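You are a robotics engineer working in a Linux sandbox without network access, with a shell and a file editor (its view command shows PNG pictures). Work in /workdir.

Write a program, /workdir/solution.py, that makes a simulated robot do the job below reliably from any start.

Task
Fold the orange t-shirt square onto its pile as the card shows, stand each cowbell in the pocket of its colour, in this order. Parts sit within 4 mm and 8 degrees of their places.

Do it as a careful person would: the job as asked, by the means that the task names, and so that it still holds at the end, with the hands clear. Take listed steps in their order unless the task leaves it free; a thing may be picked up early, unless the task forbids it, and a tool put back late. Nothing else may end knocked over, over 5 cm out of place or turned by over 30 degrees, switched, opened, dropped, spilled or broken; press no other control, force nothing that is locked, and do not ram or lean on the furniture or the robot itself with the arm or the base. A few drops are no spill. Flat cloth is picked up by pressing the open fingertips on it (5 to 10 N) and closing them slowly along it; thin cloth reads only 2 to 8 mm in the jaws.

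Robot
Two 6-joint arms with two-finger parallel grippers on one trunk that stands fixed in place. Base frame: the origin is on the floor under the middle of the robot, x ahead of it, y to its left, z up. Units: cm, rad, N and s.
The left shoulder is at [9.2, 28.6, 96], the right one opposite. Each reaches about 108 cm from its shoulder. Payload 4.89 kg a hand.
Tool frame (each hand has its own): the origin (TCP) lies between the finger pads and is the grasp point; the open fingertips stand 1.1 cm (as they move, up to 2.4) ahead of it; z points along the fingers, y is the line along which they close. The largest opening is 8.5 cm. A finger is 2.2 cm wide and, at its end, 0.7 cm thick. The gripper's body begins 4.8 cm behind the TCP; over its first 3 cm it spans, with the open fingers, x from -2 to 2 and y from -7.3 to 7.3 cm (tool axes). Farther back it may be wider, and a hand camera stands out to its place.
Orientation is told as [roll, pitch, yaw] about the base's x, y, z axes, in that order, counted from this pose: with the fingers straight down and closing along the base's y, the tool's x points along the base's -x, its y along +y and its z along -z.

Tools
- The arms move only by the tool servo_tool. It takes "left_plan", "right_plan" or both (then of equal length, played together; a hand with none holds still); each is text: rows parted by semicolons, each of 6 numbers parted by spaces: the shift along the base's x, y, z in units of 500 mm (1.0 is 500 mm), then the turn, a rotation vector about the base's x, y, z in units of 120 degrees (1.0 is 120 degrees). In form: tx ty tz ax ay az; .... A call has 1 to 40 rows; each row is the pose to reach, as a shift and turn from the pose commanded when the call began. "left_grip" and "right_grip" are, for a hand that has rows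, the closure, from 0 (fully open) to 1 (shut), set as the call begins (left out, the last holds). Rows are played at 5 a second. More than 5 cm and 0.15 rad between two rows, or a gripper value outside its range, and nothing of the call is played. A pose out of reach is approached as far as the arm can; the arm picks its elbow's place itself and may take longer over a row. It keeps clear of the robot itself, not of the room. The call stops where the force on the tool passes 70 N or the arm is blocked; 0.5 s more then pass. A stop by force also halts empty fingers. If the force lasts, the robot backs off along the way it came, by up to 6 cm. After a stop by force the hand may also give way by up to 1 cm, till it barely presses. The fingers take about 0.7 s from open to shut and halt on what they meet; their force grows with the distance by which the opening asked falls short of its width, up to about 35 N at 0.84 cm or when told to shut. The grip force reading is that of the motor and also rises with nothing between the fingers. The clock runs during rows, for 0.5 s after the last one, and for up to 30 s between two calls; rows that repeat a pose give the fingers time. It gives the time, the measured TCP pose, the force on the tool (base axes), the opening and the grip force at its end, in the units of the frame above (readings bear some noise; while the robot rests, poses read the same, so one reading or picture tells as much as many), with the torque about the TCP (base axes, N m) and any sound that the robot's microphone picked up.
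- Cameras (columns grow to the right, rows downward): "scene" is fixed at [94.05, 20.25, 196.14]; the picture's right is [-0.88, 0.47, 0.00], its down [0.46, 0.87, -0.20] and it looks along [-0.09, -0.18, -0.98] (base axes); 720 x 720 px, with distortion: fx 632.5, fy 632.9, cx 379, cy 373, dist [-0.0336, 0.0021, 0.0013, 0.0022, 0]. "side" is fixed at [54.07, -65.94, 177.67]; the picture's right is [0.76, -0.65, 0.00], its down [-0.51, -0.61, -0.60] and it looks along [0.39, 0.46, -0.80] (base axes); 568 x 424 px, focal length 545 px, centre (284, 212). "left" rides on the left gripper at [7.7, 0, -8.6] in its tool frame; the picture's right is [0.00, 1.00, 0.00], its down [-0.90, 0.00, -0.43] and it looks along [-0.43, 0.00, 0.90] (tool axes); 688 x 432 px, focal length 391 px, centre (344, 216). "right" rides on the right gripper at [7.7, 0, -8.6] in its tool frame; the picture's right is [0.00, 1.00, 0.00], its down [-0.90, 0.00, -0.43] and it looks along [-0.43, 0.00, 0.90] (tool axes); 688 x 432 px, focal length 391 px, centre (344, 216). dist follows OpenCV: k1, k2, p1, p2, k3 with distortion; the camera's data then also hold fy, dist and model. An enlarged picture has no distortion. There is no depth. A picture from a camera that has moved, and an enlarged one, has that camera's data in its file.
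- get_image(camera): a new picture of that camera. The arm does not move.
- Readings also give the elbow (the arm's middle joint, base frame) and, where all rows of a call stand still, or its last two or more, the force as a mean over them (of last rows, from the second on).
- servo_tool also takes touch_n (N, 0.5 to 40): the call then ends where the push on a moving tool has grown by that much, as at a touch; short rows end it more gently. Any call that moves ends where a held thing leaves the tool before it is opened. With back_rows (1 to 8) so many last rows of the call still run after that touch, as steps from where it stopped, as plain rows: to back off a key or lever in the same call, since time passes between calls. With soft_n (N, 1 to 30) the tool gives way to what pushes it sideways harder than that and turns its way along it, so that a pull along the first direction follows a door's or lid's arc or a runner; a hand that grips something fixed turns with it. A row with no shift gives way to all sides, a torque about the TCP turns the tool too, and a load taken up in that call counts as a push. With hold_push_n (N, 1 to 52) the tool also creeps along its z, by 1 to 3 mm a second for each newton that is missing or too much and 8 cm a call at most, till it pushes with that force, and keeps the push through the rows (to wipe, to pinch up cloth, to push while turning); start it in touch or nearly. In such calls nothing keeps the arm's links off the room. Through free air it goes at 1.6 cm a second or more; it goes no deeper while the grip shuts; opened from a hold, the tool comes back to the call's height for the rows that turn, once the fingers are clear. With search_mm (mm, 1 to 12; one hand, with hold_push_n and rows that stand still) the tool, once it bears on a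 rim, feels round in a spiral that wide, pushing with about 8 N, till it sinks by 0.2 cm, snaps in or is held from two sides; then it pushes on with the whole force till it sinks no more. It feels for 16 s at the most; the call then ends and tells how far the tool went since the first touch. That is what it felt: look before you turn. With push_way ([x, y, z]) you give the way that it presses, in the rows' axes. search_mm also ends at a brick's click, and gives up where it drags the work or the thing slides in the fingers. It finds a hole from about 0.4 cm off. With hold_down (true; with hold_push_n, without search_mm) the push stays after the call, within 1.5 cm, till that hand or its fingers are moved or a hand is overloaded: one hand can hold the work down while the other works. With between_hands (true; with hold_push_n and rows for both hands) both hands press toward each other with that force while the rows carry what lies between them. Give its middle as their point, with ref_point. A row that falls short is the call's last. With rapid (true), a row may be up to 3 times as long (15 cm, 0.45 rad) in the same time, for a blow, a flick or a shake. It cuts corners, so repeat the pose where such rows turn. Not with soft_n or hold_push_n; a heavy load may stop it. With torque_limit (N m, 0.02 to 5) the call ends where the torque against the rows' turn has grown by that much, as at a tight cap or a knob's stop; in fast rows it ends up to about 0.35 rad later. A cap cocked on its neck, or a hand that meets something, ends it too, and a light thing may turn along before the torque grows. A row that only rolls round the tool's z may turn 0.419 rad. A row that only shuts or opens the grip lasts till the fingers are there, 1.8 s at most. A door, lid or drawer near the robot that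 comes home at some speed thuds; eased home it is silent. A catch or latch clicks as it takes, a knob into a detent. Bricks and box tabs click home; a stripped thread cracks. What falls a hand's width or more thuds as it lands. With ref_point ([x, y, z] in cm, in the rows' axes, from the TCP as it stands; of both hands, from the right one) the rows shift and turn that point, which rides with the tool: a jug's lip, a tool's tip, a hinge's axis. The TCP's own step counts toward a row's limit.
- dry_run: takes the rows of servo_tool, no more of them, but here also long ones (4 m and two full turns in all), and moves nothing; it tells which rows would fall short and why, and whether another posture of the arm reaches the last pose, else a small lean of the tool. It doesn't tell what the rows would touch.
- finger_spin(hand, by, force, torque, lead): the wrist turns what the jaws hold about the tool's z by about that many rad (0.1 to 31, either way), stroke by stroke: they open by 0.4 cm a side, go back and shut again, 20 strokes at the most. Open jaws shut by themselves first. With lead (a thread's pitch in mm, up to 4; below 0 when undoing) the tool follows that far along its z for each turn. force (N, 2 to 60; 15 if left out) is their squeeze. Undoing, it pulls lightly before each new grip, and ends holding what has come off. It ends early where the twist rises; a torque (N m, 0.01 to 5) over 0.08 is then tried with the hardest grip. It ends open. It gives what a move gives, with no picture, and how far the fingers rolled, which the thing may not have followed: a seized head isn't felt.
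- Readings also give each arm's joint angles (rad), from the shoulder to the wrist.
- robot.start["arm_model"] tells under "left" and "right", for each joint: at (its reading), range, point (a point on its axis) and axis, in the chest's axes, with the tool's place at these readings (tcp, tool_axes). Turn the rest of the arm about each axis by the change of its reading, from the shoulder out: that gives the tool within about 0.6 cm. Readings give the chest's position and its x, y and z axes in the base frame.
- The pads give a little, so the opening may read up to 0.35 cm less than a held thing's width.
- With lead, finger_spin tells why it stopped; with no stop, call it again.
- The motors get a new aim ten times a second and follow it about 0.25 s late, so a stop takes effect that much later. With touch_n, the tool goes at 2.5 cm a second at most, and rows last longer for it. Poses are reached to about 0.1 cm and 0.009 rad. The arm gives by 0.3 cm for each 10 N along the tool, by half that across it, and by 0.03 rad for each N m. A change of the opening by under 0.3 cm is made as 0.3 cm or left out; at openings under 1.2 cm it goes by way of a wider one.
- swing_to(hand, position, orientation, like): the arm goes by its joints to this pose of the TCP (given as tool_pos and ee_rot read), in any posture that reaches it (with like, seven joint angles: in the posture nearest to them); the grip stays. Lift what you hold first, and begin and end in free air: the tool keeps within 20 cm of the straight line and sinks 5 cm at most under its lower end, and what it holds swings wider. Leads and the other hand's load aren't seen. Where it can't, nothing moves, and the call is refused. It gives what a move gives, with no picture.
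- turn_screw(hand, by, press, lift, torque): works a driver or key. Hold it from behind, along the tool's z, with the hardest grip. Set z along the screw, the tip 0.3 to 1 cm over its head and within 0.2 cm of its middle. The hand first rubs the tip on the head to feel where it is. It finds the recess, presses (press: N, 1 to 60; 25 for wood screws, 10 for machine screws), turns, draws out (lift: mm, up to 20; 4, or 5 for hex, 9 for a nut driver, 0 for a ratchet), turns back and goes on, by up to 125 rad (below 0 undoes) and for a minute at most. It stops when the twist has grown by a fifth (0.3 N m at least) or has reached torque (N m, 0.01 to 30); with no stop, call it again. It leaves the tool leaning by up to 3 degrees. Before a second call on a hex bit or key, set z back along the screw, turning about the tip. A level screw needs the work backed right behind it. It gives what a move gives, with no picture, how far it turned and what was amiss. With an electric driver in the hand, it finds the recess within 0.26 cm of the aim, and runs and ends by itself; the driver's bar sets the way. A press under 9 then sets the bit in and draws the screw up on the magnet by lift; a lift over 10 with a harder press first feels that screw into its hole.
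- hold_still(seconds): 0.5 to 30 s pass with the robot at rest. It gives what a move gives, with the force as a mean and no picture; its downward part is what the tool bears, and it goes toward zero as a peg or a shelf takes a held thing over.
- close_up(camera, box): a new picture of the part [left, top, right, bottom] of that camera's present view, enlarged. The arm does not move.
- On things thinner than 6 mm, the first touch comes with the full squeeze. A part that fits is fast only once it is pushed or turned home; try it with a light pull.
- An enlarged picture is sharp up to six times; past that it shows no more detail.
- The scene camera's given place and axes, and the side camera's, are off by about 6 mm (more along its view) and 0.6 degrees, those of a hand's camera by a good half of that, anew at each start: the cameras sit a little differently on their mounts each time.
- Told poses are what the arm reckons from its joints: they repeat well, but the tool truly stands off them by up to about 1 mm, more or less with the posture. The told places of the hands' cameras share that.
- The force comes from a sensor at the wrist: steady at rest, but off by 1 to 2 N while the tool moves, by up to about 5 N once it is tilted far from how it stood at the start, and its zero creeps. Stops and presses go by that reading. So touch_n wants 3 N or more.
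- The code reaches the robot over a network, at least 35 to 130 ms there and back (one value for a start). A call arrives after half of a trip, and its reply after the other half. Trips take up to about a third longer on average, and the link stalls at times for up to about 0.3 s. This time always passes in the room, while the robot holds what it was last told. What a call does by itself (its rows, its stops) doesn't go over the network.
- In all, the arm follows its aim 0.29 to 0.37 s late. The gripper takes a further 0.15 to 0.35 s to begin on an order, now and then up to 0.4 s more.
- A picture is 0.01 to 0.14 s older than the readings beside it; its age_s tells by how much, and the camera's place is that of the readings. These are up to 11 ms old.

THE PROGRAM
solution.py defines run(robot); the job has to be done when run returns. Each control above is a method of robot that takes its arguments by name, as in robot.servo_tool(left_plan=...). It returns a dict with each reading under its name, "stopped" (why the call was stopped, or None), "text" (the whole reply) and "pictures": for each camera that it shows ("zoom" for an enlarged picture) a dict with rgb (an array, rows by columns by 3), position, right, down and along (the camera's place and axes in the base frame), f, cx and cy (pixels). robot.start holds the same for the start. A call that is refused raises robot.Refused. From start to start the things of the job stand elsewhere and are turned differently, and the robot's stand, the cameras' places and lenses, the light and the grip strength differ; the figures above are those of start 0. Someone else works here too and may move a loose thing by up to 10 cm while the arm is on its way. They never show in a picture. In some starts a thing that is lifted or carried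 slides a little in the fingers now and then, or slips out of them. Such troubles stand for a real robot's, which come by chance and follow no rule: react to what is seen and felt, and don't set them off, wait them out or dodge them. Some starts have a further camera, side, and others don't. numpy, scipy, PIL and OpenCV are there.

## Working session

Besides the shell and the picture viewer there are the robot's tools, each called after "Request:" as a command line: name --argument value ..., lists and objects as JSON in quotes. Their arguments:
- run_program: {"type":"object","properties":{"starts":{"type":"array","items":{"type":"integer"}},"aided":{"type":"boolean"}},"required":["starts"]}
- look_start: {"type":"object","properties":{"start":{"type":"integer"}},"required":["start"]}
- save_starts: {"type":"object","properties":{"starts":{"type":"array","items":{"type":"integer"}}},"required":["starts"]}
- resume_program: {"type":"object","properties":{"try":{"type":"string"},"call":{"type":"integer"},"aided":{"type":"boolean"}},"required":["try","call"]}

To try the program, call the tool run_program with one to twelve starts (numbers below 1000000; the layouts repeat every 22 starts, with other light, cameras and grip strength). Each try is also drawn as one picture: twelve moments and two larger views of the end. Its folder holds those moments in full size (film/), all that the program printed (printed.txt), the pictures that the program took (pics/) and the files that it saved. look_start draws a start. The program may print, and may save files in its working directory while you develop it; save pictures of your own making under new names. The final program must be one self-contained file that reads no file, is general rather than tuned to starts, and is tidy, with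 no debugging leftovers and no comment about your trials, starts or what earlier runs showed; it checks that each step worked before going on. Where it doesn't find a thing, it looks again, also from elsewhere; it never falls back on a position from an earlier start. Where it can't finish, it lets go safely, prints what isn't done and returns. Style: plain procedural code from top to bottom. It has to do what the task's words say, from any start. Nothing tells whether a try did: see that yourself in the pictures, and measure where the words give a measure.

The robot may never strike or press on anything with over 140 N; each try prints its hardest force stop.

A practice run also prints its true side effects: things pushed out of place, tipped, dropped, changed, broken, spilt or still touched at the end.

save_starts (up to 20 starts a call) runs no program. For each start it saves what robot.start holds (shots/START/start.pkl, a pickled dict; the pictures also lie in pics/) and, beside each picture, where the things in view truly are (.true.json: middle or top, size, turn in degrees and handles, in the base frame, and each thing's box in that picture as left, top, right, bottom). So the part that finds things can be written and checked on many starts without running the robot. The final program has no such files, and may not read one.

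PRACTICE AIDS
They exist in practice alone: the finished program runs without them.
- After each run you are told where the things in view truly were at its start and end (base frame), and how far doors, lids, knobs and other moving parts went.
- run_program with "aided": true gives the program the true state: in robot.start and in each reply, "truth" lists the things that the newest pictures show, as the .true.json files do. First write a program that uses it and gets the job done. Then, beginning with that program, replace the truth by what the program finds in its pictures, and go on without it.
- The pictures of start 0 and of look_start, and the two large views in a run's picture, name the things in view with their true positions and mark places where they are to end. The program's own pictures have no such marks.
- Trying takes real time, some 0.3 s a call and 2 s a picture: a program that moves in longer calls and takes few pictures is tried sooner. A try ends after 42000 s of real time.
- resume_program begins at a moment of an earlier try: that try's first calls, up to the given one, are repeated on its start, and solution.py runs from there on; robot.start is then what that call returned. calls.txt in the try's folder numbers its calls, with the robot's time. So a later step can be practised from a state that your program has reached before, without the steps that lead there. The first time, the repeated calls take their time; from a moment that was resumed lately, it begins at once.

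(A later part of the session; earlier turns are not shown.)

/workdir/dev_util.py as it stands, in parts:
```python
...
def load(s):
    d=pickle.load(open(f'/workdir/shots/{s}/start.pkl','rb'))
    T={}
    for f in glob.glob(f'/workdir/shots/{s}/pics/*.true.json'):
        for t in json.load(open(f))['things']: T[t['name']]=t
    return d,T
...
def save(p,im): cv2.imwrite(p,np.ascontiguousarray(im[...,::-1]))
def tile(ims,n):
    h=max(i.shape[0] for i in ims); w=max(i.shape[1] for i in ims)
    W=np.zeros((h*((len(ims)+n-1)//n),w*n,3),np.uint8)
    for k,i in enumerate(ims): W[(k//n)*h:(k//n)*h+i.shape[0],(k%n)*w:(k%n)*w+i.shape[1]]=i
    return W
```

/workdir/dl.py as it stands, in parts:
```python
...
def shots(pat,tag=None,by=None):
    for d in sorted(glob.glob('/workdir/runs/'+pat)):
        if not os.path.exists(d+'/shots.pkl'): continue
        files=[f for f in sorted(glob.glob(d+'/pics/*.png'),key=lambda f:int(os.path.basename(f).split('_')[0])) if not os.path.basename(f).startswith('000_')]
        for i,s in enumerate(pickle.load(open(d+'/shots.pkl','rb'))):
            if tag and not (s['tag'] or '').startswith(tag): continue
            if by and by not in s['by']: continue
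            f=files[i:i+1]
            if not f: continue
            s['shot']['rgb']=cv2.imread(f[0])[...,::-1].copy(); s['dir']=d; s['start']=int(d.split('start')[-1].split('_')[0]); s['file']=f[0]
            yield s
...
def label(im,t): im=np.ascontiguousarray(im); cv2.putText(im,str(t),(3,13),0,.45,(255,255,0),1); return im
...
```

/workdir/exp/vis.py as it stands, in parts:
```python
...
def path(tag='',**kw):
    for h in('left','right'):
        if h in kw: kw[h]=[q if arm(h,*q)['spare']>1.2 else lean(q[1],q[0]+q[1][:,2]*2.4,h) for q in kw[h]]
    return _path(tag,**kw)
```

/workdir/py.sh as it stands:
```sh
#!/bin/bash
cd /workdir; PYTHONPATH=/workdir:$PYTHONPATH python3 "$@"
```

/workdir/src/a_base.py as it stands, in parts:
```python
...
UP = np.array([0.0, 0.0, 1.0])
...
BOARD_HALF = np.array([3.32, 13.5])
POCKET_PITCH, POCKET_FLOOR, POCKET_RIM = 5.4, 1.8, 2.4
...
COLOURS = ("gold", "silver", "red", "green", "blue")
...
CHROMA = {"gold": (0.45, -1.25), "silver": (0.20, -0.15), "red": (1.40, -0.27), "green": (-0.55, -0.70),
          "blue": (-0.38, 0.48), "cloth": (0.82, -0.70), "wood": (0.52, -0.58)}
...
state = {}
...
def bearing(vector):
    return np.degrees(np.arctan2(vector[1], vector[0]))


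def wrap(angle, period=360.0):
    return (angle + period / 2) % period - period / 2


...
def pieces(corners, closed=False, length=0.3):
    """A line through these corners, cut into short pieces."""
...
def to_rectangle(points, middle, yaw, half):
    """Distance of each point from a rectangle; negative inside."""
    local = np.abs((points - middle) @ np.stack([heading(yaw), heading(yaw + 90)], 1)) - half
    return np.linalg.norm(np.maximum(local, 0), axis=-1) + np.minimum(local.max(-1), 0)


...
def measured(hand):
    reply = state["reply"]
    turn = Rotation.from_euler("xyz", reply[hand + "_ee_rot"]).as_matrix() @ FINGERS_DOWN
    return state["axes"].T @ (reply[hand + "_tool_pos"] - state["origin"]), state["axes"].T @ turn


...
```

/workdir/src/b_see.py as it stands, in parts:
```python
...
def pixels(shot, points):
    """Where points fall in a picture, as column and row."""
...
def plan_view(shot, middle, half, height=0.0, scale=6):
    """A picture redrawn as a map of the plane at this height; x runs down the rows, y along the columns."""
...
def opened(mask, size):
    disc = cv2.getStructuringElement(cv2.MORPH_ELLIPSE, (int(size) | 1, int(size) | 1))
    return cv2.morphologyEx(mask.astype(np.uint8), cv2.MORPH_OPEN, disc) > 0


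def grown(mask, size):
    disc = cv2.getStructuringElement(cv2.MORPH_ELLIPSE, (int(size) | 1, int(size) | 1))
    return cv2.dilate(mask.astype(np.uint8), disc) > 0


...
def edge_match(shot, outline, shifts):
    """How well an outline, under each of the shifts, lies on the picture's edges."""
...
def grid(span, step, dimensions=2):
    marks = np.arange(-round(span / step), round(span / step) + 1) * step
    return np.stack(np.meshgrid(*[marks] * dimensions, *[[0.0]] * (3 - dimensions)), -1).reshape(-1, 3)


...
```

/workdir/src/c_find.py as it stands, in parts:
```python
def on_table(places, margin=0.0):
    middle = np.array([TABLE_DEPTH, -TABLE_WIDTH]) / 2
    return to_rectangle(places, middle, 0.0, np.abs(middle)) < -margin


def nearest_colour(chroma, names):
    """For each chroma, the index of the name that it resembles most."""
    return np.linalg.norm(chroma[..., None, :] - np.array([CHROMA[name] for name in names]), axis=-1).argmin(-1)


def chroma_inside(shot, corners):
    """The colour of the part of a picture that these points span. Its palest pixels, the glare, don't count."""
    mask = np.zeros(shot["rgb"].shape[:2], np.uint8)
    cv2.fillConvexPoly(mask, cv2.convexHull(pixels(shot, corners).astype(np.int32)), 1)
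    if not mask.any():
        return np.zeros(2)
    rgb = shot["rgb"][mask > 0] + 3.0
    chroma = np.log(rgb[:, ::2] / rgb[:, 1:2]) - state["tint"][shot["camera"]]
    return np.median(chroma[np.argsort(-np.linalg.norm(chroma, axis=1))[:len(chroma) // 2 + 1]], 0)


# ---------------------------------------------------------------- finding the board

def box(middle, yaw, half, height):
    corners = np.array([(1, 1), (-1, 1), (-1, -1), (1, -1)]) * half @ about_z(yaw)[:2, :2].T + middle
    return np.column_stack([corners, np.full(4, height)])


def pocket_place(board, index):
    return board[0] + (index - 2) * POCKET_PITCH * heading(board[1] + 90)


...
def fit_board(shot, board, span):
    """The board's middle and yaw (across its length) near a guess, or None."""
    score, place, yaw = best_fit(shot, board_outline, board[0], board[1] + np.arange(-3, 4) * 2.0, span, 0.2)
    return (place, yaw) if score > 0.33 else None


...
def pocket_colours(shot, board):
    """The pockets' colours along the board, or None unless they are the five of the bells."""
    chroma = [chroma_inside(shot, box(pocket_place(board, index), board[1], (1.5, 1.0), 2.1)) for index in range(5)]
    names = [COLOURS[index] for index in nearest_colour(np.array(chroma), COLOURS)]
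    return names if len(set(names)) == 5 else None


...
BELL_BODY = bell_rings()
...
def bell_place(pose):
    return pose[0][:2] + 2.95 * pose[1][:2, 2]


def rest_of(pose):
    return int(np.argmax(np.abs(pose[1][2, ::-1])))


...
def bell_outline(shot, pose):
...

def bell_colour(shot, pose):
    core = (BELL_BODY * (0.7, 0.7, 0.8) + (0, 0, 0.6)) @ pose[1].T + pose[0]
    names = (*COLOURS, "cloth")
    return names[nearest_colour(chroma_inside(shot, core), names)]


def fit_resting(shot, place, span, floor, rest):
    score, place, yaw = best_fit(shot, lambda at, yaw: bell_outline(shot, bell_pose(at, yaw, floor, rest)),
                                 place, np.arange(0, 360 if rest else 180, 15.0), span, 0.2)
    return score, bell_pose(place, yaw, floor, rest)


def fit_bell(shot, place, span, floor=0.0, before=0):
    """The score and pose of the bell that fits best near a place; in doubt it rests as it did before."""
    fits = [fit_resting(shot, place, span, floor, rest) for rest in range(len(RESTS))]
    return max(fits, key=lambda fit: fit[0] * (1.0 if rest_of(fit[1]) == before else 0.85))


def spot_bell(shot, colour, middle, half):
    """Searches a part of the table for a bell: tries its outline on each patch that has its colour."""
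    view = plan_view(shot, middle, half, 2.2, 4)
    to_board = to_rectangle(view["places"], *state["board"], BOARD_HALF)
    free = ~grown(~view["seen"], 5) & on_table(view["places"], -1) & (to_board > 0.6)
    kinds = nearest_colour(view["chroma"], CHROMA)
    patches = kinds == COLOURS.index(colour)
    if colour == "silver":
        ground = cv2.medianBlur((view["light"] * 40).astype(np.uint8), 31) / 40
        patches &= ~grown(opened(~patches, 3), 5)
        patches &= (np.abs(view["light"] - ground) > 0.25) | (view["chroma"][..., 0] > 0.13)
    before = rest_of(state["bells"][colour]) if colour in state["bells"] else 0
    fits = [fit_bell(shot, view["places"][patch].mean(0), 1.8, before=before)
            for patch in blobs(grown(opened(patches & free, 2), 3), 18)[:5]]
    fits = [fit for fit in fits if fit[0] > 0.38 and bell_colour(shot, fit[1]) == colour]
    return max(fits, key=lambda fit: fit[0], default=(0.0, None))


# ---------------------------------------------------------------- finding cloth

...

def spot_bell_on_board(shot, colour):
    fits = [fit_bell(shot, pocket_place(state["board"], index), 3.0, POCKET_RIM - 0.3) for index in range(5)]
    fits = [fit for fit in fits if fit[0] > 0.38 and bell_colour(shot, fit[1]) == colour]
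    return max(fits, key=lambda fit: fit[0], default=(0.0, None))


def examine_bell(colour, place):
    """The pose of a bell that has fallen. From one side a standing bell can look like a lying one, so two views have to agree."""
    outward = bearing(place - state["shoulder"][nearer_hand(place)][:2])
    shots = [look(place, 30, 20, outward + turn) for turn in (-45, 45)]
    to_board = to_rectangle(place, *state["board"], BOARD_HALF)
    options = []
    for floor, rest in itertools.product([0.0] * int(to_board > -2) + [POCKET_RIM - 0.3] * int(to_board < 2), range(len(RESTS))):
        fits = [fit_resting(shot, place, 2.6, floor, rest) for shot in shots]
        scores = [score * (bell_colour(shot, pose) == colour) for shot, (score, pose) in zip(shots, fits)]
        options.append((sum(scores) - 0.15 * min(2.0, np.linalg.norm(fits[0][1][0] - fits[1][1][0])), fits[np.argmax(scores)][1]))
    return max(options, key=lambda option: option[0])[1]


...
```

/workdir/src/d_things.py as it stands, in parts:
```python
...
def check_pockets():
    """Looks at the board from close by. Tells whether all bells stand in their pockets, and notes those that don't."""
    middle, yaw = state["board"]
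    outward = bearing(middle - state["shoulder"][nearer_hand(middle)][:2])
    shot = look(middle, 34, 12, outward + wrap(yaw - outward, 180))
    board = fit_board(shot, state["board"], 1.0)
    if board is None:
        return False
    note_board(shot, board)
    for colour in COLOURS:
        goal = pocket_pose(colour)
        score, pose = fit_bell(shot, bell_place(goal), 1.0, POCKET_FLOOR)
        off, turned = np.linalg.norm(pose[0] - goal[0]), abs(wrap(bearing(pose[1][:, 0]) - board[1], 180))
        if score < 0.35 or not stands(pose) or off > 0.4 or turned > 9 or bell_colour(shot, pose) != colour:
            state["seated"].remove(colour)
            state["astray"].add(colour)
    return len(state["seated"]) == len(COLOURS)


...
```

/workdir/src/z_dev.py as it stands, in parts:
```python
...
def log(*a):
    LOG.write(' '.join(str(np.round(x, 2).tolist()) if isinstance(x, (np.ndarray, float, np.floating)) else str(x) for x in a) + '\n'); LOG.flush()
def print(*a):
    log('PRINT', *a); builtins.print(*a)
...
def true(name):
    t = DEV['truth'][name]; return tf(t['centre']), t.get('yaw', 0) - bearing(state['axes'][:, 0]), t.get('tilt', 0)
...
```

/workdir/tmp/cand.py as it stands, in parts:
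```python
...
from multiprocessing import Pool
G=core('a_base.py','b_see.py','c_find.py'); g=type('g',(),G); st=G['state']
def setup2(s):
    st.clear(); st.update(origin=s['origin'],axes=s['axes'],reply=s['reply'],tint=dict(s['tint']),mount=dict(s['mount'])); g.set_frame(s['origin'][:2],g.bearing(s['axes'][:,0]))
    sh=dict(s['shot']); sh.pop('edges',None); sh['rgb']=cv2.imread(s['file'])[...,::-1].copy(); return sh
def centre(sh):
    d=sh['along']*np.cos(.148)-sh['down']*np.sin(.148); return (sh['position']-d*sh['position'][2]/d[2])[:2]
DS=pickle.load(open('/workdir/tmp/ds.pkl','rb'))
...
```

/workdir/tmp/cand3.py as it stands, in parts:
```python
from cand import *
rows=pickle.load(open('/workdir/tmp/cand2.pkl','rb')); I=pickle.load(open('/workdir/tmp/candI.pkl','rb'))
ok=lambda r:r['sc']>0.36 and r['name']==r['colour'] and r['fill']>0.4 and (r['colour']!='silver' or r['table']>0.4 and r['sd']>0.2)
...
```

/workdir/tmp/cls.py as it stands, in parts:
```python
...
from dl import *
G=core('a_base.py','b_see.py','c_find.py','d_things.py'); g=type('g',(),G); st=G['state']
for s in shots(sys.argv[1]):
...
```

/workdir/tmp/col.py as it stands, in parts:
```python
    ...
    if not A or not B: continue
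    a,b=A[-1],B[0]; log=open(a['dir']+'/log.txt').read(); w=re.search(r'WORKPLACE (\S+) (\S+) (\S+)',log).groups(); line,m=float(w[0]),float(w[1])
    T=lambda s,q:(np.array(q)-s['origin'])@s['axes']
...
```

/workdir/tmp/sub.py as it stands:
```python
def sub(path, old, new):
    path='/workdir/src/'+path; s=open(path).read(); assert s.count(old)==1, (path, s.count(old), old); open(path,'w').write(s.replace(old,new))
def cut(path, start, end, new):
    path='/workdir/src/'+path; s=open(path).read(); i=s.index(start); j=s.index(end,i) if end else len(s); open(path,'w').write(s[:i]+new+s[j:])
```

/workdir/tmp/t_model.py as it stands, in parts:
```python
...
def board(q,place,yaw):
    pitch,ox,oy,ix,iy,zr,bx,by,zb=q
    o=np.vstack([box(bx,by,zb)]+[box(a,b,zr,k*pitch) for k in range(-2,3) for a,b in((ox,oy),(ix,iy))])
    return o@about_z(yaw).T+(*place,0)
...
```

View /workdir/tmp/a.jpg

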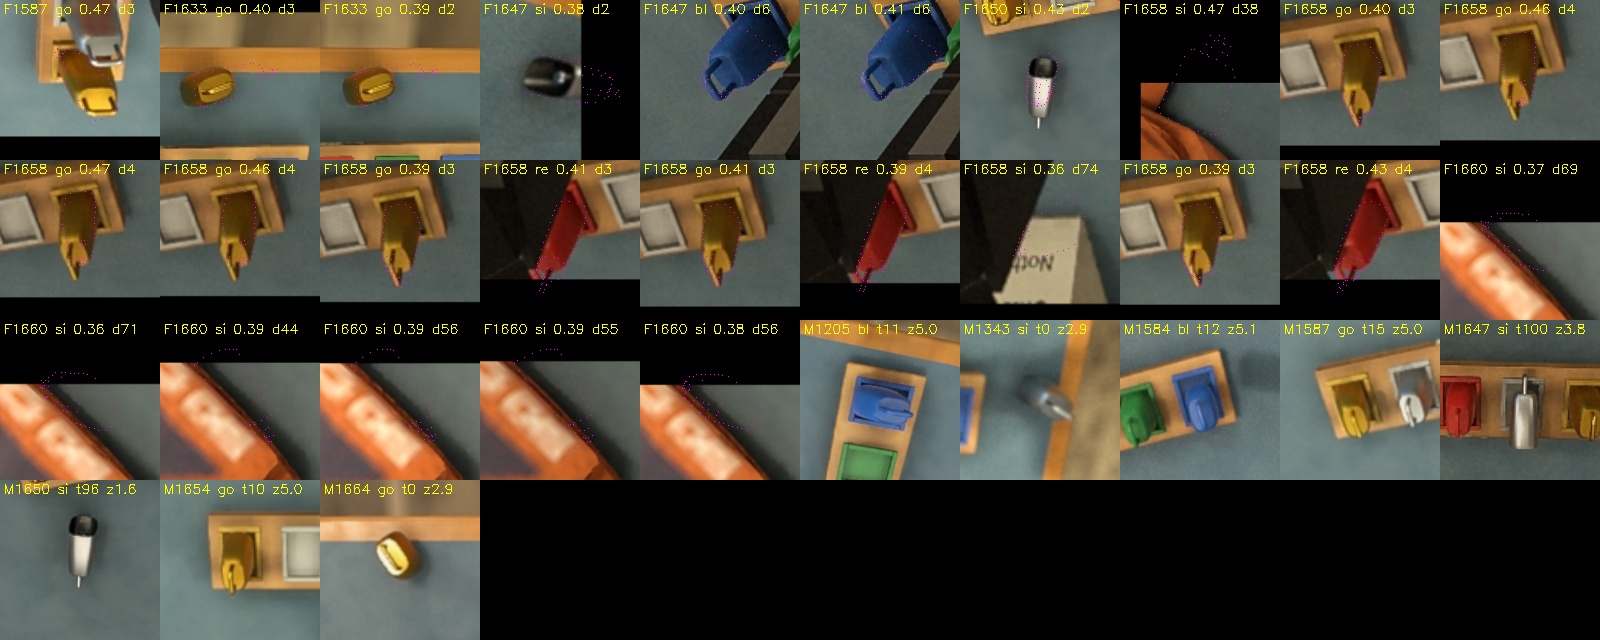

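```bash
cd /workdir; cat > tmp/hov.py <<'EOF'
from cand import *
def shrunk(sh,k):
    o={n:v for n,v in sh.items() if n!='edges'}; o['rgb']=cv2.resize(sh['rgb'],None,fx=k,fy=k,interpolation=cv2.INTER_AREA)
    for n in('f','fy','cx','cy'):
        if n in o: o[n]=o[n]*k
    return o
def work2(i):
    s=DS[i]; sh=setup2(s); pos,R=g.measured(sh['camera']); tgt=pos+8*R[:,2]
    c=min(s['bells'],key=lambda c:np.linalg.norm(s['bells'][c][0]-tgt)); t=s['bells'][c]
    if np.linalg.norm(t[0]-tgt)>3.5: return None
    rng=np.random.default_rng(i); p=t[0][:2]+rng.normal(0,0.4,2); rest=0 if t[2]<30 else (1 if t[0][2]%2.1<1.4 else 2); floor=0.0 if t[0][2]<3.2 and (t[2]<30 or t[0][2]<2) else 2.1
    out=[]
    for k in (1,0.5,0.375):
        sc,pose=g.fit_bell(shrunk(sh,k),p,3.0,floor,rest); out.append((sc,np.linalg.norm(g.bell_place(pose)-t[0][:2]),g.rest_of(pose),abs(g.wrap(g.bearing(pose[1][:,0])-t[1],180)) if t[2]<30 else 0))
    return i,s['start'],c,t[2],t[0][2],out
if __name__=='__main__':
    I=[i for i,s in enumerate(DS) if s['kind']=='hover' and (i%2==0 or any(b[2]>5 for b in s['bells'].values()))]; t=time.time()
    with Pool(2) as P: R=[r for r in P.map(work2,I,4) if r]
    print(len(R),time.time()-t)
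    for j in range(3):
        for col in ('silver','other'):
            A=np.array([r[5][j] for r in R if r[3]<5 and (r[2]=='silver')==(col=='silver')]); print(j,col,len(A),'score',np.percentile(A[:,0],[0,5,50]).round(2),'err',np.percentile(A[:,1],[50,95,100]).round(2),'yaw',np.percentile(A[:,3],[50,95,100]).round(1),'wrong rest',(A[:,2]>0).sum())
    for r in R:
        if r[3]>=5: print(r[:3],r[3],round(r[4],1),[tuple(np.round(o[:3],2).tolist()) for o in r[5]])
EOF
export OMP_NUM_THREADS=1; ./py.sh tmp/hov.py
```

```text
208 121.68780517578125
0 silver 36 score [0.49 0.51 0.56] err [0.09 0.18 0.22] yaw [0.8 3.8 4.3] wrong rest 0
0 other 139 score [0.52 0.55 0.62] err [0.1  0.22 0.37] yaw [1.5 3.2 4.8] wrong rest 0
1 silver 36 score [0.41 0.47 0.54] err [0.11 0.2  0.28] yaw [1.8 5.  6.1] wrong rest 0
1 other 139 score [0.47 0.54 0.62] err [0.1  0.24 0.41] yaw [1.2 3.8 6.2] wrong rest 0
2 silver 36 score [0.39 0.44 0.53] err [0.11 0.28 3.08] yaw [ 1.7  5.  78.5] wrong rest 0
2 other 139 score [0.44 0.5  0.59] err [0.1  0.31 0.44] yaw [1.4 5.2 6.9] wrong rest 0
(29, 1205, 'blue') 11 5.0 [(0.55, 0.84, 2.0), (0.45, 0.25, 0.0), (0.51, 0.86, 2.0)]
(140, 1584, 'blue') 16 5.0 [(0.4, 0.13, 0.0), (0.53, 0.34, 1.0), (0.58, 0.3, 1.0)]
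(145, 1584, 'blue') 12 5.1 [(0.47, 0.36, 0.0), (0.59, 0.15, 1.0), (0.63, 0.11, 1.0)]
(192, 1587, 'blue') 94 1.1 [(0.62, 0.06, 1.0), (0.67, 0.03, 1.0), (0.66, 0.04, 1.0)]
(194, 1587, 'blue') 94 1.1 [(0.62, 0.04, 1.0), (0.67, 0.05, 1.0), (0.66, 0.03, 1.0)]
(196, 1587, 'blue') 94 1.1 [(0.66, 0.06, 1.0), (0.67, 0.02, 1.0), (0.64, 0.04, 1.0)]
(197, 1587, 'blue') 94 1.1 [(0.64, 0.1, 1.0), (0.64, 0.04, 1.0), (0.61, 0.09, 1.0)]
(199, 1587, 'blue') 94 1.1 [(0.64, 0.08, 1.0), (0.66, 0.1, 1.0), (0.65, 0.11, 1.0)]
(313, 1604, 'blue') 94 1.1 [(0.64, 0.01, 1.0), (0.67, 0.03, 1.0), (0.66, 0.04, 1.0)]
(315, 1604, 'blue') 94 1.1 [(0.64, 0.19, 1.0), (0.67, 0.21, 1.0), (0.66, 0.22, 1.0)]
(533, 1647, 'silver') 94 1.1 [(0.53, 0.14, 1.0), (0.59, 0.17, 1.0), (0.58, 0.18, 1.0)]
(540, 1647, 'silver') 96 1.6 [(0.61, 0.17, 2.0), (0.63, 0.16, 2.0), (0.65, 0.31, 2.0)]
(566, 1650, 'silver') 96 1.6 [(0.36, 0.09, 2.0), (0.33, 1.08, 2.0), (0.44, 0.19, 2.0)]
(572, 1650, 'silver') 96 1.6 [(0.49, 0.96, 2.0), (0.51, 0.37, 2.0), (0.51, 0.99, 2.0)]
(610, 1651, 'silver') 96 1.6 [(0.28, 1.52, 2.0), (0.4, 0.51, 2.0), (0.38, 0.57, 2.0)]
(620, 1651, 'green') 96 1.6 [(0.65, 0.4, 2.0), (0.67, 0.3, 2.0), (0.66, 0.37, 2.0)]
(642, 1652, 'green') 96 1.6 [(0.68, 0.08, 2.0), (0.69, 0.08, 2.0), (0.66, 0.18, 2.0)]
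(700, 1654, 'silver') 94 1.1 [(0.62, 0.24, 1.0), (0.63, 0.24, 1.0), (0.58, 0.24, 1.0)]
(717, 1654, 'gold') 10 5.0 [(0.56, 0.15, 0.0), (0.52, 0.18, 0.0), (0.51, 0.33, 0.0)]
(732, 1657, 'silver') 79 2.3 [(0.27, 1.99, 1.0), (0.29, 2.29, 1.0), (0.3, 2.12, 1.0)]
(736, 1657, 'silver') 79 2.3 [(0.25, 2.26, 1.0), (0.31, 0.36, 1.0), (0.33, 0.37, 1.0)]
(740, 1657, 'silver') 79 2.3 [(0.35, 1.24, 2.0), (0.36, 1.16, 2.0), (0.33, 1.74, 1.0)]
(784, 1658, 'red') 94 1.1 [(0.71, 0.09, 1.0), (0.74, 0.09, 1.0), (0.71, 0.09, 1.0)]
(791, 1658, 'red') 94 1.1 [(0.7, 0.32, 1.0), (0.72, 0.33, 1.0), (0.71, 0.37, 1.0)]
(812, 1658, 'blue') 94 1.1 [(0.6, 0.13, 1.0), (0.64, 0.12, 1.0), (0.64, 0.11, 1.0)]
(817, 1658, 'blue') 94 1.1 [(0.66, 0.28, 1.0), (0.68, 0.28, 1.0), (0.67, 0.28, 1.0)]
(900, 1660, 'silver') 94 1.1 [(0.59, 0.14, 1.0), (0.58, 0.11, 1.0), (0.56, 0.03, 1.0)]
(945, 1660, 'green') 94 1.1 [(0.64, 0.18, 1.0), (0.65, 0.22, 1.0), (0.64, 0.22, 1.0)]
(977, 1662, 'silver') 94 1.1 [(0.6, 0.1, 1.0), (0.64, 0.26, 1.0), (0.64, 0.26, 1.0)]
(982, 1662, 'silver') 94 1.1 [(0.59, 0.03, 1.0), (0.59, 0.03, 1.0), (0.55, 3.89, 1.0)]
(1028, 1663, 'gold') 96 1.6 [(0.71, 0.16, 2.0), (0.7, 0.22, 2.0), (0.65, 0.21, 2.0)]
(1051, 1663, 'blue') 94 1.1 [(0.64, 0.15, 1.0), (0.66, 0.1, 1.0), (0.65, 0.1, 1.0)]
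(1088, 1669, 'green') 94 1.1 [(0.62, 0.08, 1.0), (0.65, 0.07, 1.0), (0.65, 0.07, 1.0)]
```

```bash
cd /workdir; cat > tmp/moved.py <<'EOF'
from dl import *
import re
n=0
for d in sorted(glob.glob('/workdir/runs/01[2456789]*')):
    if not os.path.exists(d+'/shots.pkl'): continue
    S=pickle.load(open(d+'/shots.pkl','rb')); L={int(l[:3]):l.split()[1] for l in open(d+'/log.txt') if re.match(r'\d\d\d ',l)}; n+=1
    for a,b in zip(S,S[1:]):
        calls=[L.get(k,'') for k in range(a['n']+1,b['n']+1)]
        if all(c.startswith('travel') or c=='' for c in calls):
            for name,t in b['truth'].items():
                if name in a['truth'] and 'centre' in t:
                    m=np.linalg.norm(np.subtract(t['centre'],a['truth'][name]['centre']))
                    if m>1.5 and name in str(a.get('x',name)): print(d[-13:],a['n'],b['n'],name,round(m,1),round(t.get('yaw',0)-a['truth'][name].get('yaw',0)),a['by'][:30],'->',b['by'][:30])
print(n)
EOF
./py.sh tmp/moved.py | head -50
```

```text
019_start1660 113 115 folding card 2.5 -2 look<examine_bell<survey -> pick_bell<carry_bell<set_aside
019_start1660 269 271 folding card 11.4 -9 look<examine_bell<survey -> look<examine_bell<survey
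019_start1660 1007 1012 blue cowbell 51.1 -22 pick_bell<carry_bell<seat_bell -> seat_held_bell<carry_bell<seat
019_start1660 1012 1018 blue cowbell 2.4 0 seat_held_bell<carry_bell<seat -> look<check_pockets<seat_bells
72
```

```bash
cd /workdir; ls shots/0 shots/0/pics; cat > tmp/moved2.py <<'EOF'
from dl import *
import json
T={}
for k in range(22):
    T[k]={}
    for f in glob.glob('/workdir/shots/%d/pics/*.true.json'%k):
        j=json.load(open(f)); j=j['things'] if isinstance(j,dict) else j
        for t in j:
            n=t['name']
            if 'folded' in n: n='pile%d'%(t['centre'][2]>76)
            if 'centre' in t: T[k][n]=t
for d in sorted(glob.glob('/workdir/runs/01[2456789]*')):
    if not os.path.exists(d+'/shots.pkl'): continue
    S=pickle.load(open(d+'/shots.pkl','rb')); k=int(d.split('start')[-1].split('_')[0])%22; out=[]
    for name in T[k]:
        s=[s for s in S[:3] if name in s['truth'] and 'centre' in s['truth'][name]]
        if s:
            m=np.linalg.norm(np.subtract(s[-1]['truth'][name]['centre'],T[k][name]['centre']))
            if m>1.5: out.append((name,round(m,1),s[-1]['n']))
    if out: print(d[-13:],out)
print(T[0].keys())
EOF
./py.sh tmp/moved2.py | head -50; grep -il 'someone\|moved by' runs/*/printed.txt runs/*/calls.txt | head; ls runs/019_start1650
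```

```text
shots/0:
pics
start.pkl

shots/0/pics:
000_left.json
000_left.png
000_left.true.json
000_right.json
000_right.png
000_right.true.json
000_scene.json
000_scene.png
000_scene.true.json
000_side.json
000_side.png
000_side.true.json
dict_keys(['orange t-shirt', 'prize board', 'gold cowbell', 'silver cowbell', 'red cowbell', 'green cowbell', 'blue cowbell'])
calls.txt
film
film.png
log.txt
pics
printed.txt
shots.pkl
solution.py
```

```bash
cd /workdir; cat tmp/sub.py; cat > tmp/ed.py <<'EOF'
from sub import *
cut('c_find.py','def chroma_inside','# ---------------------------------------------------------------- finding the board','''def spanned(shot, points):
    """The part of a picture that these points span."""
    mask = np.zeros(shot["rgb"].shape[:2], np.uint8)
    cv2.fillConvexPoly(mask, cv2.convexHull(pixels(shot, points).astype(np.int32)), 1)
    return mask > 0


def chroma_in(shot, mask):
    rgb = shot["rgb"][mask] + 3.0
    return np.log(rgb[:, ::2] / rgb[:, 1:2]) - state["tint"][shot["camera"]]


def main_chroma(chroma):
    """The colour of a set of pixels. The palest of them, the glare, don't count."""
    vivid = chroma[np.argsort(-np.linalg.norm(chroma, axis=1))[:len(chroma) // 2 + 1]]
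    return np.median(vivid, 0) if len(vivid) else np.zeros(2)


''')
sub('c_find.py','''    chroma = [chroma_inside(shot, box(pocket_place(board, index), board[1], (1.5, 1.0), 2.1)) for index in range(5)]
    names = [COLOURS[index] for index in nearest_colour(np.array(chroma), COLOURS)]''','''    floors = [spanned(shot, box(pocket_place(board, index), board[1], (1.5, 1.0), 2.1)) for index in range(5)]
    names = [COLOURS[nearest_colour(main_chroma(chroma_in(shot, floor)), COLOURS)] for floor in floors]''')
cut('c_find.py','def bell_colour','def fit_resting','''def shows_bell(shot, pose, colour):
    """Whether a bell's outline lies within the picture and is filled with this colour. Silver has to glint, against the table or the board."""
    core, body, halo = (spanned(shot, ((BELL_BODY - 2.2 * UP) * size + 2.2 * UP) @ pose[1].T + pose[0]) for size in (0.75, 1.15, 1.6))
    if not core.any() or body[[0, -1]].any() or body[:, [0, -1]].any():
        return False
    inside, around, names = chroma_in(shot, core), chroma_in(shot, halo & ~body), (*COLOURS, "cloth")
    if names[nearest_colour(main_chroma(inside), names)] != colour:
        return False
    if colour != "silver":
        return np.mean(nearest_colour(inside, CHROMA) == COLOURS.index(colour)) > 0.4
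    ground = (np.linalg.norm(around, axis=1) < 0.2) | (np.linalg.norm(around - CHROMA["wood"], axis=1) < 0.2)
    return ground.mean() > 0.4 and np.log(shot["rgb"][core] + 3.0).mean(1).std() > 0.2


''')
cut('c_find.py','def spot_bell(','# ---------------------------------------------------------------- finding cloth','''def spot_bell(shot, colour, middle):
    """Searches the table round a place for a bell: tries its outline on each patch of its colour, and on the board if it has gone astray."""
    view = plan_view(shot, middle, (30, 40), 2.2, 4)
    free = ~grown(~view["seen"], 5) & on_table(view["places"], -1) & (to_rectangle(view["places"], *state["board"], BOARD_HALF) > 0.6)
    patches = nearest_colour(view["chroma"], CHROMA) == COLOURS.index(colour)
    if colour == "silver":
        ground = cv2.medianBlur((view["light"] * 40).astype(np.uint8), 31) / 40
        patches &= ~grown(opened(~patches, 3), 5)
        patches &= (np.abs(view["light"] - ground) > 0.25) | (view["chroma"][..., 0] > 0.13)
    density = cv2.GaussianBlur(opened(patches & free, 2).astype(np.float32), (0, 0), 5)
    peaks = (density > 0.08) & (density == cv2.dilate(density, np.ones((17, 17))))
    seeds = [(place, 2.0, 0.0) for place in view["places"][peaks][np.argsort(-density[peaks])[:5]]]
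    if colour in state["astray"]:
        seeds += [(pocket_place(state["board"], index), 3.0, POCKET_RIM - 0.3) for index in range(5)]
    before = rest_of(state["bells"][colour]) if colour in state["bells"] else 0
    fits = [fit_bell(shot, *seed, before) for seed in seeds]
    return max((fit for fit in fits if fit[0] > 0.36 and shows_bell(shot, fit[1], colour)), key=lambda fit: fit[0], default=(0.0, None))


''')
cut('c_find.py','def spot_bell_on_board','def examine_bell','')
sub('c_find.py','score * (bell_colour(shot, pose) == colour) for','score * (0.5 + 0.5 * shows_bell(shot, pose, colour)) for')
sub('d_things.py','bell_colour(shot, pose) != colour','not shows_bell(shot, pose, colour)')
EOF
PYTHONPATH=tmp python3 tmp/ed.py; cat > tmp/cand4.py <<'EOF'
from cand import *
def work2(i):
    s=DS[i]; sh=setup2(s); b=s['board']; st['board']=(b[0][:2],b[1]); st['bells']={}; out=[]
    st['astray']={c for c,t in s['bells'].items() if t[2]>3}
    for c,t in s['bells'].items():
        inb=g.to_rectangle(t[0][:2],*st['board'],g.BOARD_HALF)
        if t[2]<=3 and inb<0: continue
        sc,pose=g.spot_bell(sh,c,centre(sh)); u=g.pixels(sh,t[0])
        vis=t[0][2]>0 and 30<u[0]<658 and 30<u[1]<(245 if abs(u[0]-344)>95 else 400) and not np.any(np.abs(t[0][:2]-centre(sh))>(28,38))
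        out.append(dict(i=i,colour=c,sc=sc,pose=pose,vis=vis,t=t,d=None if pose is None else np.linalg.norm(g.bell_place(pose)-t[0][:2])))
    return out
def crop(s,p,txt,pose=None):
    sh=setup2(s); c=g.pixels(sh,np.array([*p[:2],2.0])); k=sh['f']/np.linalg.norm(np.array([*p[:2],2])-sh['position']); im=sh['rgb'].copy()
    z=160/(14*k); M=np.array([[z,0,80-z*c[0]],[0,z,80-z*c[1]]]); im=cv2.warpAffine(im,M,(160,160))
    if pose is not None:
        for a,b in g.pixels(sh,g.bell_outline(sh,pose))[::2]: cv2.circle(im,tuple((M@[*a,1]).round().astype(int).tolist()),0,(255,0,255),1)
    return label(im,txt)
if __name__=='__main__':
    I=pickle.load(open('/workdir/tmp/candI.pkl','rb')); t0=time.time()
    with Pool(2) as P: R=[c for r in P.map(work2,I,8) for c in r]
    pickle.dump(R,open('/workdir/tmp/cand4.pkl','wb')); print(time.time()-t0,len(R))
    cells=[]; seen=set()
    for col in g.COLOURS:
        T=[r['sc'] for r in R if r['colour']==col and r['d'] is not None and r['d']<2]; F=[r['sc'] for r in R if r['colour']==col and r['d'] is not None and r['d']>=2]
        print(col,len(T),np.percentile(T,[0,1,5,25]).round(2),'false',np.round(sorted(F),2),'missed',sum(r['vis'] and r['d'] is None for r in R if r['colour']==col))
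    for r in R:
        s=DS[r['i']]; t=r['t']; key=(s['start'],r['colour'],tuple(np.round(t[0])),r['d'] is None or round(r['d']/3))
        if key in seen: continue
        if r['d'] is not None and r['d']>=2: cells.append(crop(s,g.bell_place(r['pose']),'F%d %s %.2f d%.0f'%(s['start'],r['colour'][:2],r['sc'],r['d']),r['pose'])); seen.add(key)
        elif r['d'] is None and r['vis']: cells.append(crop(s,t[0],'M%d %s t%d z%.1f'%(s['start'],r['colour'][:2],t[2],t[0][2]))); seen.add(key)
    save('/workdir/tmp/a.jpg',tile(cells[:60],10))
EOF
export OMP_NUM_THREADS=1; ./py.sh tmp/cand4.py
```

```text
def sub(path, old, new):
    path='/workdir/src/'+path; s=open(path).read(); assert s.count(old)==1, (path, s.count(old), old); open(path,'w').write(s.replace(old,new))
def cut(path, start, end, new):
    path='/workdir/src/'+path; s=open(path).read(); i=s.index(start); j=s.index(end,i) if end else len(s); open(path,'w').write(s[:i]+new+s[j:])
396.98590111732483 1804
gold 179 [0.46 0.49 0.53 0.66] false [] missed 1
silver 226 [0.38 0.4  0.44 0.48] false [0.39 0.43 0.45] missed 7
red 245 [0.41 0.47 0.57 0.62] false [0.36 0.37 0.4 ] missed 1
green 276 [0.47 0.48 0.51 0.57] false [0.37 0.41 0.43 0.43] missed 0
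blue 293 [0.45 0.51 0.54 0.58] false [0.47] missed 0
```

View /workdir/tmp/a.jpg

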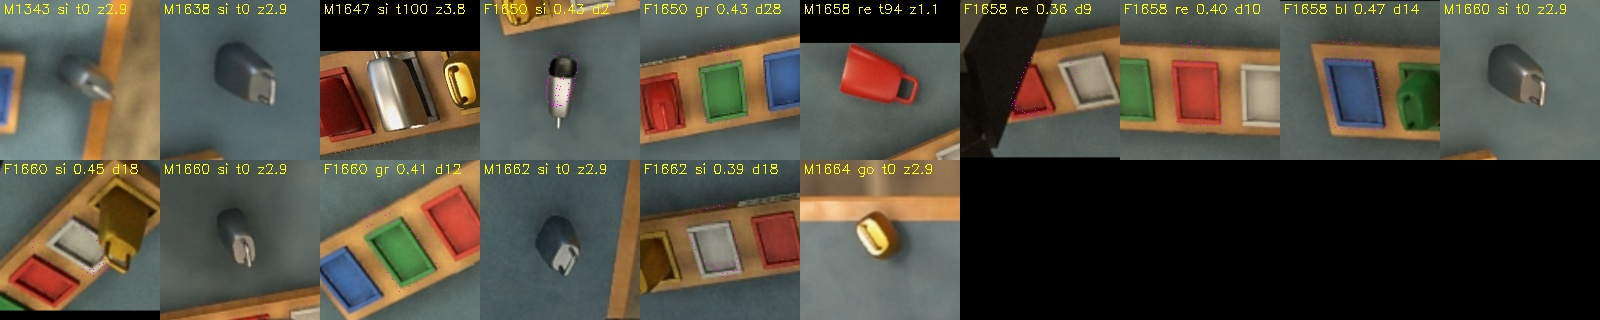

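```bash
cd /workdir; cat > tmp/cand5.py <<'EOF'
from cand import *
R=pickle.load(open('/workdir/tmp/cand4.pkl','rb')); rows=pickle.load(open('/workdir/tmp/cand2.pkl','rb'))
for r in R:
    if r['d'] is None and r['vis']:
        s=DS[r['i']]; sh=setup2(s); t=r['t']; sc,pose=g.fit_bell(sh,t[0][:2],1.0)
        core,body,halo=(g.spanned(sh,((g.BELL_BODY-2.2*g.UP)*size+2.2*g.UP)@pose[1].T+pose[0]) for size in (0.75,1.15,1.6))
        ins=g.chroma_in(sh,core)
        print(s['start'],r['colour'],round(sc,2),g.shows_bell(sh,pose,r['colour']),'sd',np.log(sh['rgb'][core]+3.).mean(1).std().round(2),np.log(sh['rgb'][body]+3.).mean(1).std().round(2),g.main_chroma(ins).round(2),np.mean(g.nearest_colour(ins,g.CHROMA)==g.COLOURS.index(r['colour'])).round(2),[(round(q['sc'],2),round(q['sd'],2)) for q in rows if q['i']==r['i'] and q['colour']==r['colour'] and q['d']<2])
E=[];O=[];T=[]
for i,s in enumerate(DS):
    if s['kind']!='survey' or i%2: continue
    sh=setup2(s); b=g.fit_board(sh,(s['board'][0][:2],s['board'][1]),0.6)
    if b is None: continue
    for k in range(5):
        p=g.pocket_place(b,k); u=g.pixels(sh,np.array([*p,2]))
        if not(30<u[0]<658 and 30<u[1]<240): continue
        o=np.vstack([g.pieces(g.box(p,b[1],h,g.POCKET_RIM),True) for h in((2.4,1.79),(2.0,1.42))]); sc=g.edge_match(sh,o,g.grid(0.3,0.1)).max()
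        t=min(s['bells'].values(),key=lambda t:np.linalg.norm(t[0][:2]-p)); d=np.linalg.norm(t[0][:2]-p)
        (E if d>3.5 else O if t[2]<3 else T).append(sc)
for A in(E,O,T): print(len(A),np.percentile(A,[0,5,25,50,75,95,100]).round(2))
EOF
./py.sh tmp/cand5.py
```

```text
1343 silver 0.32 True sd 0.3 0.27 [ 0.16 -0.08] 1.0 [(np.float64(0.32), np.float64(0.29))]
1638 silver 0.48 True sd 0.29 0.31 [ 0.15 -0.04] 1.0 [(np.float64(0.48), np.float64(0.32))]
1647 silver 0.5 True sd 0.56 0.59 [ 0.38 -0.38] 0.73 []
1658 red 0.74 False sd 0.15 0.25 [ 1.47 -0.34] 1.0 [(np.float64(0.74), np.float64(0.18))]
1660 silver 0.48 True sd 0.27 0.29 [ 0.16 -0.07] 1.0 [(np.float64(0.48), np.float64(0.28))]
1660 silver 0.48 True sd 0.27 0.29 [ 0.16 -0.07] 1.0 [(np.float64(0.48), np.float64(0.28))]
1660 silver 0.49 True sd 0.45 0.42 [ 0.17 -0.07] 1.0 [(np.float64(0.49), np.float64(0.46))]
1662 silver 0.49 True sd 0.5 0.45 [ 0.17 -0.06] 1.0 [(np.float64(0.49), np.float64(0.49))]
1664 gold 0.68 False sd 0.67 0.57 [ 0.52 -1.28] 0.38 [(np.float64(0.68), np.float64(0.58))]
730 [0.47 0.56 0.62 0.65 0.68 0.72 0.75]
234 [0.36 0.42 0.49 0.54 0.58 0.64 0.69]
12 [0.31 0.32 0.37 0.42 0.46 0.56 0.59]
```

```bash
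cd /workdir; cat > tmp/ed.py <<'EOF'
from sub import *
cut('c_find.py','    inside, around, names = chroma_in','def fit_resting','''    inside, around = chroma_in(shot, core), chroma_in(shot, halo & ~body)
    filled = np.mean(nearest_colour(inside, CHROMA) == COLOURS.index(colour))
    if colour != "silver":
        return filled > 0.3 and nearest_colour(main_chroma(inside), CHROMA) == COLOURS.index(colour)
    ground = (np.linalg.norm(around, axis=1) < 0.2) | (np.linalg.norm(around - CHROMA["wood"], axis=1) < 0.2)
    return filled > 0.6 and ground.mean() > 0.4 and np.log(shot["rgb"][core] + 3.0).mean(1).std() > 0.2


''')
sub('c_find.py','''(0, 0), 5)
    peaks = (density > 0.08)''','''(0, 0), 6)
    peaks = (density > 0.035)''')
sub('c_find.py','[(place, 2.0, 0.0) for','[(place, 2.4, 0.0) for')
EOF
PYTHONPATH=tmp python3 tmp/ed.py; sed -i "s/        if t\[2\]<=3 and inb<0: continue/        if t[2]<=3 and inb<0 or c not in ONLY: continue/; s/^def work2/ONLY=sys.argv[1].split(',')\ndef work2/; s/    for col in g.COLOURS:/    for col in ONLY:/" tmp/cand4.py; export OMP_NUM_THREADS=1; ./py.sh tmp/cand4.py silver,gold
```

```text
284.13485050201416 589
silver 228 [0.37 0.39 0.44 0.48] false [0.39 0.43 0.45] missed 6
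gold 180 [0.46 0.49 0.53 0.66] false [] missed 0
```

```bash
cd /workdir; cat > tmp/cand6.py <<'EOF'
from cand import *
R=pickle.load(open('/workdir/tmp/cand4.pkl','rb')); cells=[]
for r in R:
    if (r['d'] is None or r['d']>2) and r['vis']:
        s=DS[r['i']]; sh=setup2(s); t=r['t']
        view=g.plan_view(sh,t[0][:2],12,2.2,4)
        p0=g.nearest_colour(view['chroma'],g.CHROMA)==1
        ground=cv2.medianBlur((view['light']*40).astype(np.uint8),31)/40
        p=p0&~g.grown(g.opened(~p0,3),5); p&=(np.abs(view['light']-ground)>0.25)|(view['chroma'][...,0]>0.13)
        den=cv2.GaussianBlur(g.opened(p,2).astype(np.float32),(0,0),6); k=np.unravel_index(den.argmax(),den.shape); pl=view['places'][k]
        f=g.fit_bell(sh,pl,2.4)
        print(s['start'],t[2],den.max().round(2),(pl-t[0][:2]).round(1),round(f[0],2),g.rest_of(f[1]),g.shows_bell(sh,f[1],'silver'),(g.bell_place(f[1])-t[0][:2]).round(1),g.pixels(sh,t[0]).round())
        cells+=[cv2.resize(view['rgb'],(194,194)),cv2.resize(np.dstack([p*255]*3).astype(np.uint8),(194,194))]
save('/workdir/tmp/a.jpg',tile(cells,8))
EOF
./py.sh tmp/cand6.py
```

```text
1343 0 1.0 [5.8 9.8] 0.13 2 False [5.5 9.8] [501. 162.]
1638 0 0.82 [-12.  12.] 0.16 2 False [-14.4   9.5] [571. 205.]
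1647 100 0.29 [ 0.  -0.7] 0.5 2 True [ 0.2 -0.8] [158.  33.]
1650 96 0.64 [-12.    2.8] 0.32 0 False [-9.9  2.8] [307. 224.]
1660 0 0.58 [-0.2 -0.8] 0.48 0 True [-0.3 -0.4] [560. 213.]
1660 0 0.59 [-0.2 -0.8] 0.47 0 True [-0.3 -0.4] [558. 212.]
1660 0 0.99 [12. 10.] 0.43 2 False [10.2  8.9] [451. 231.]
```

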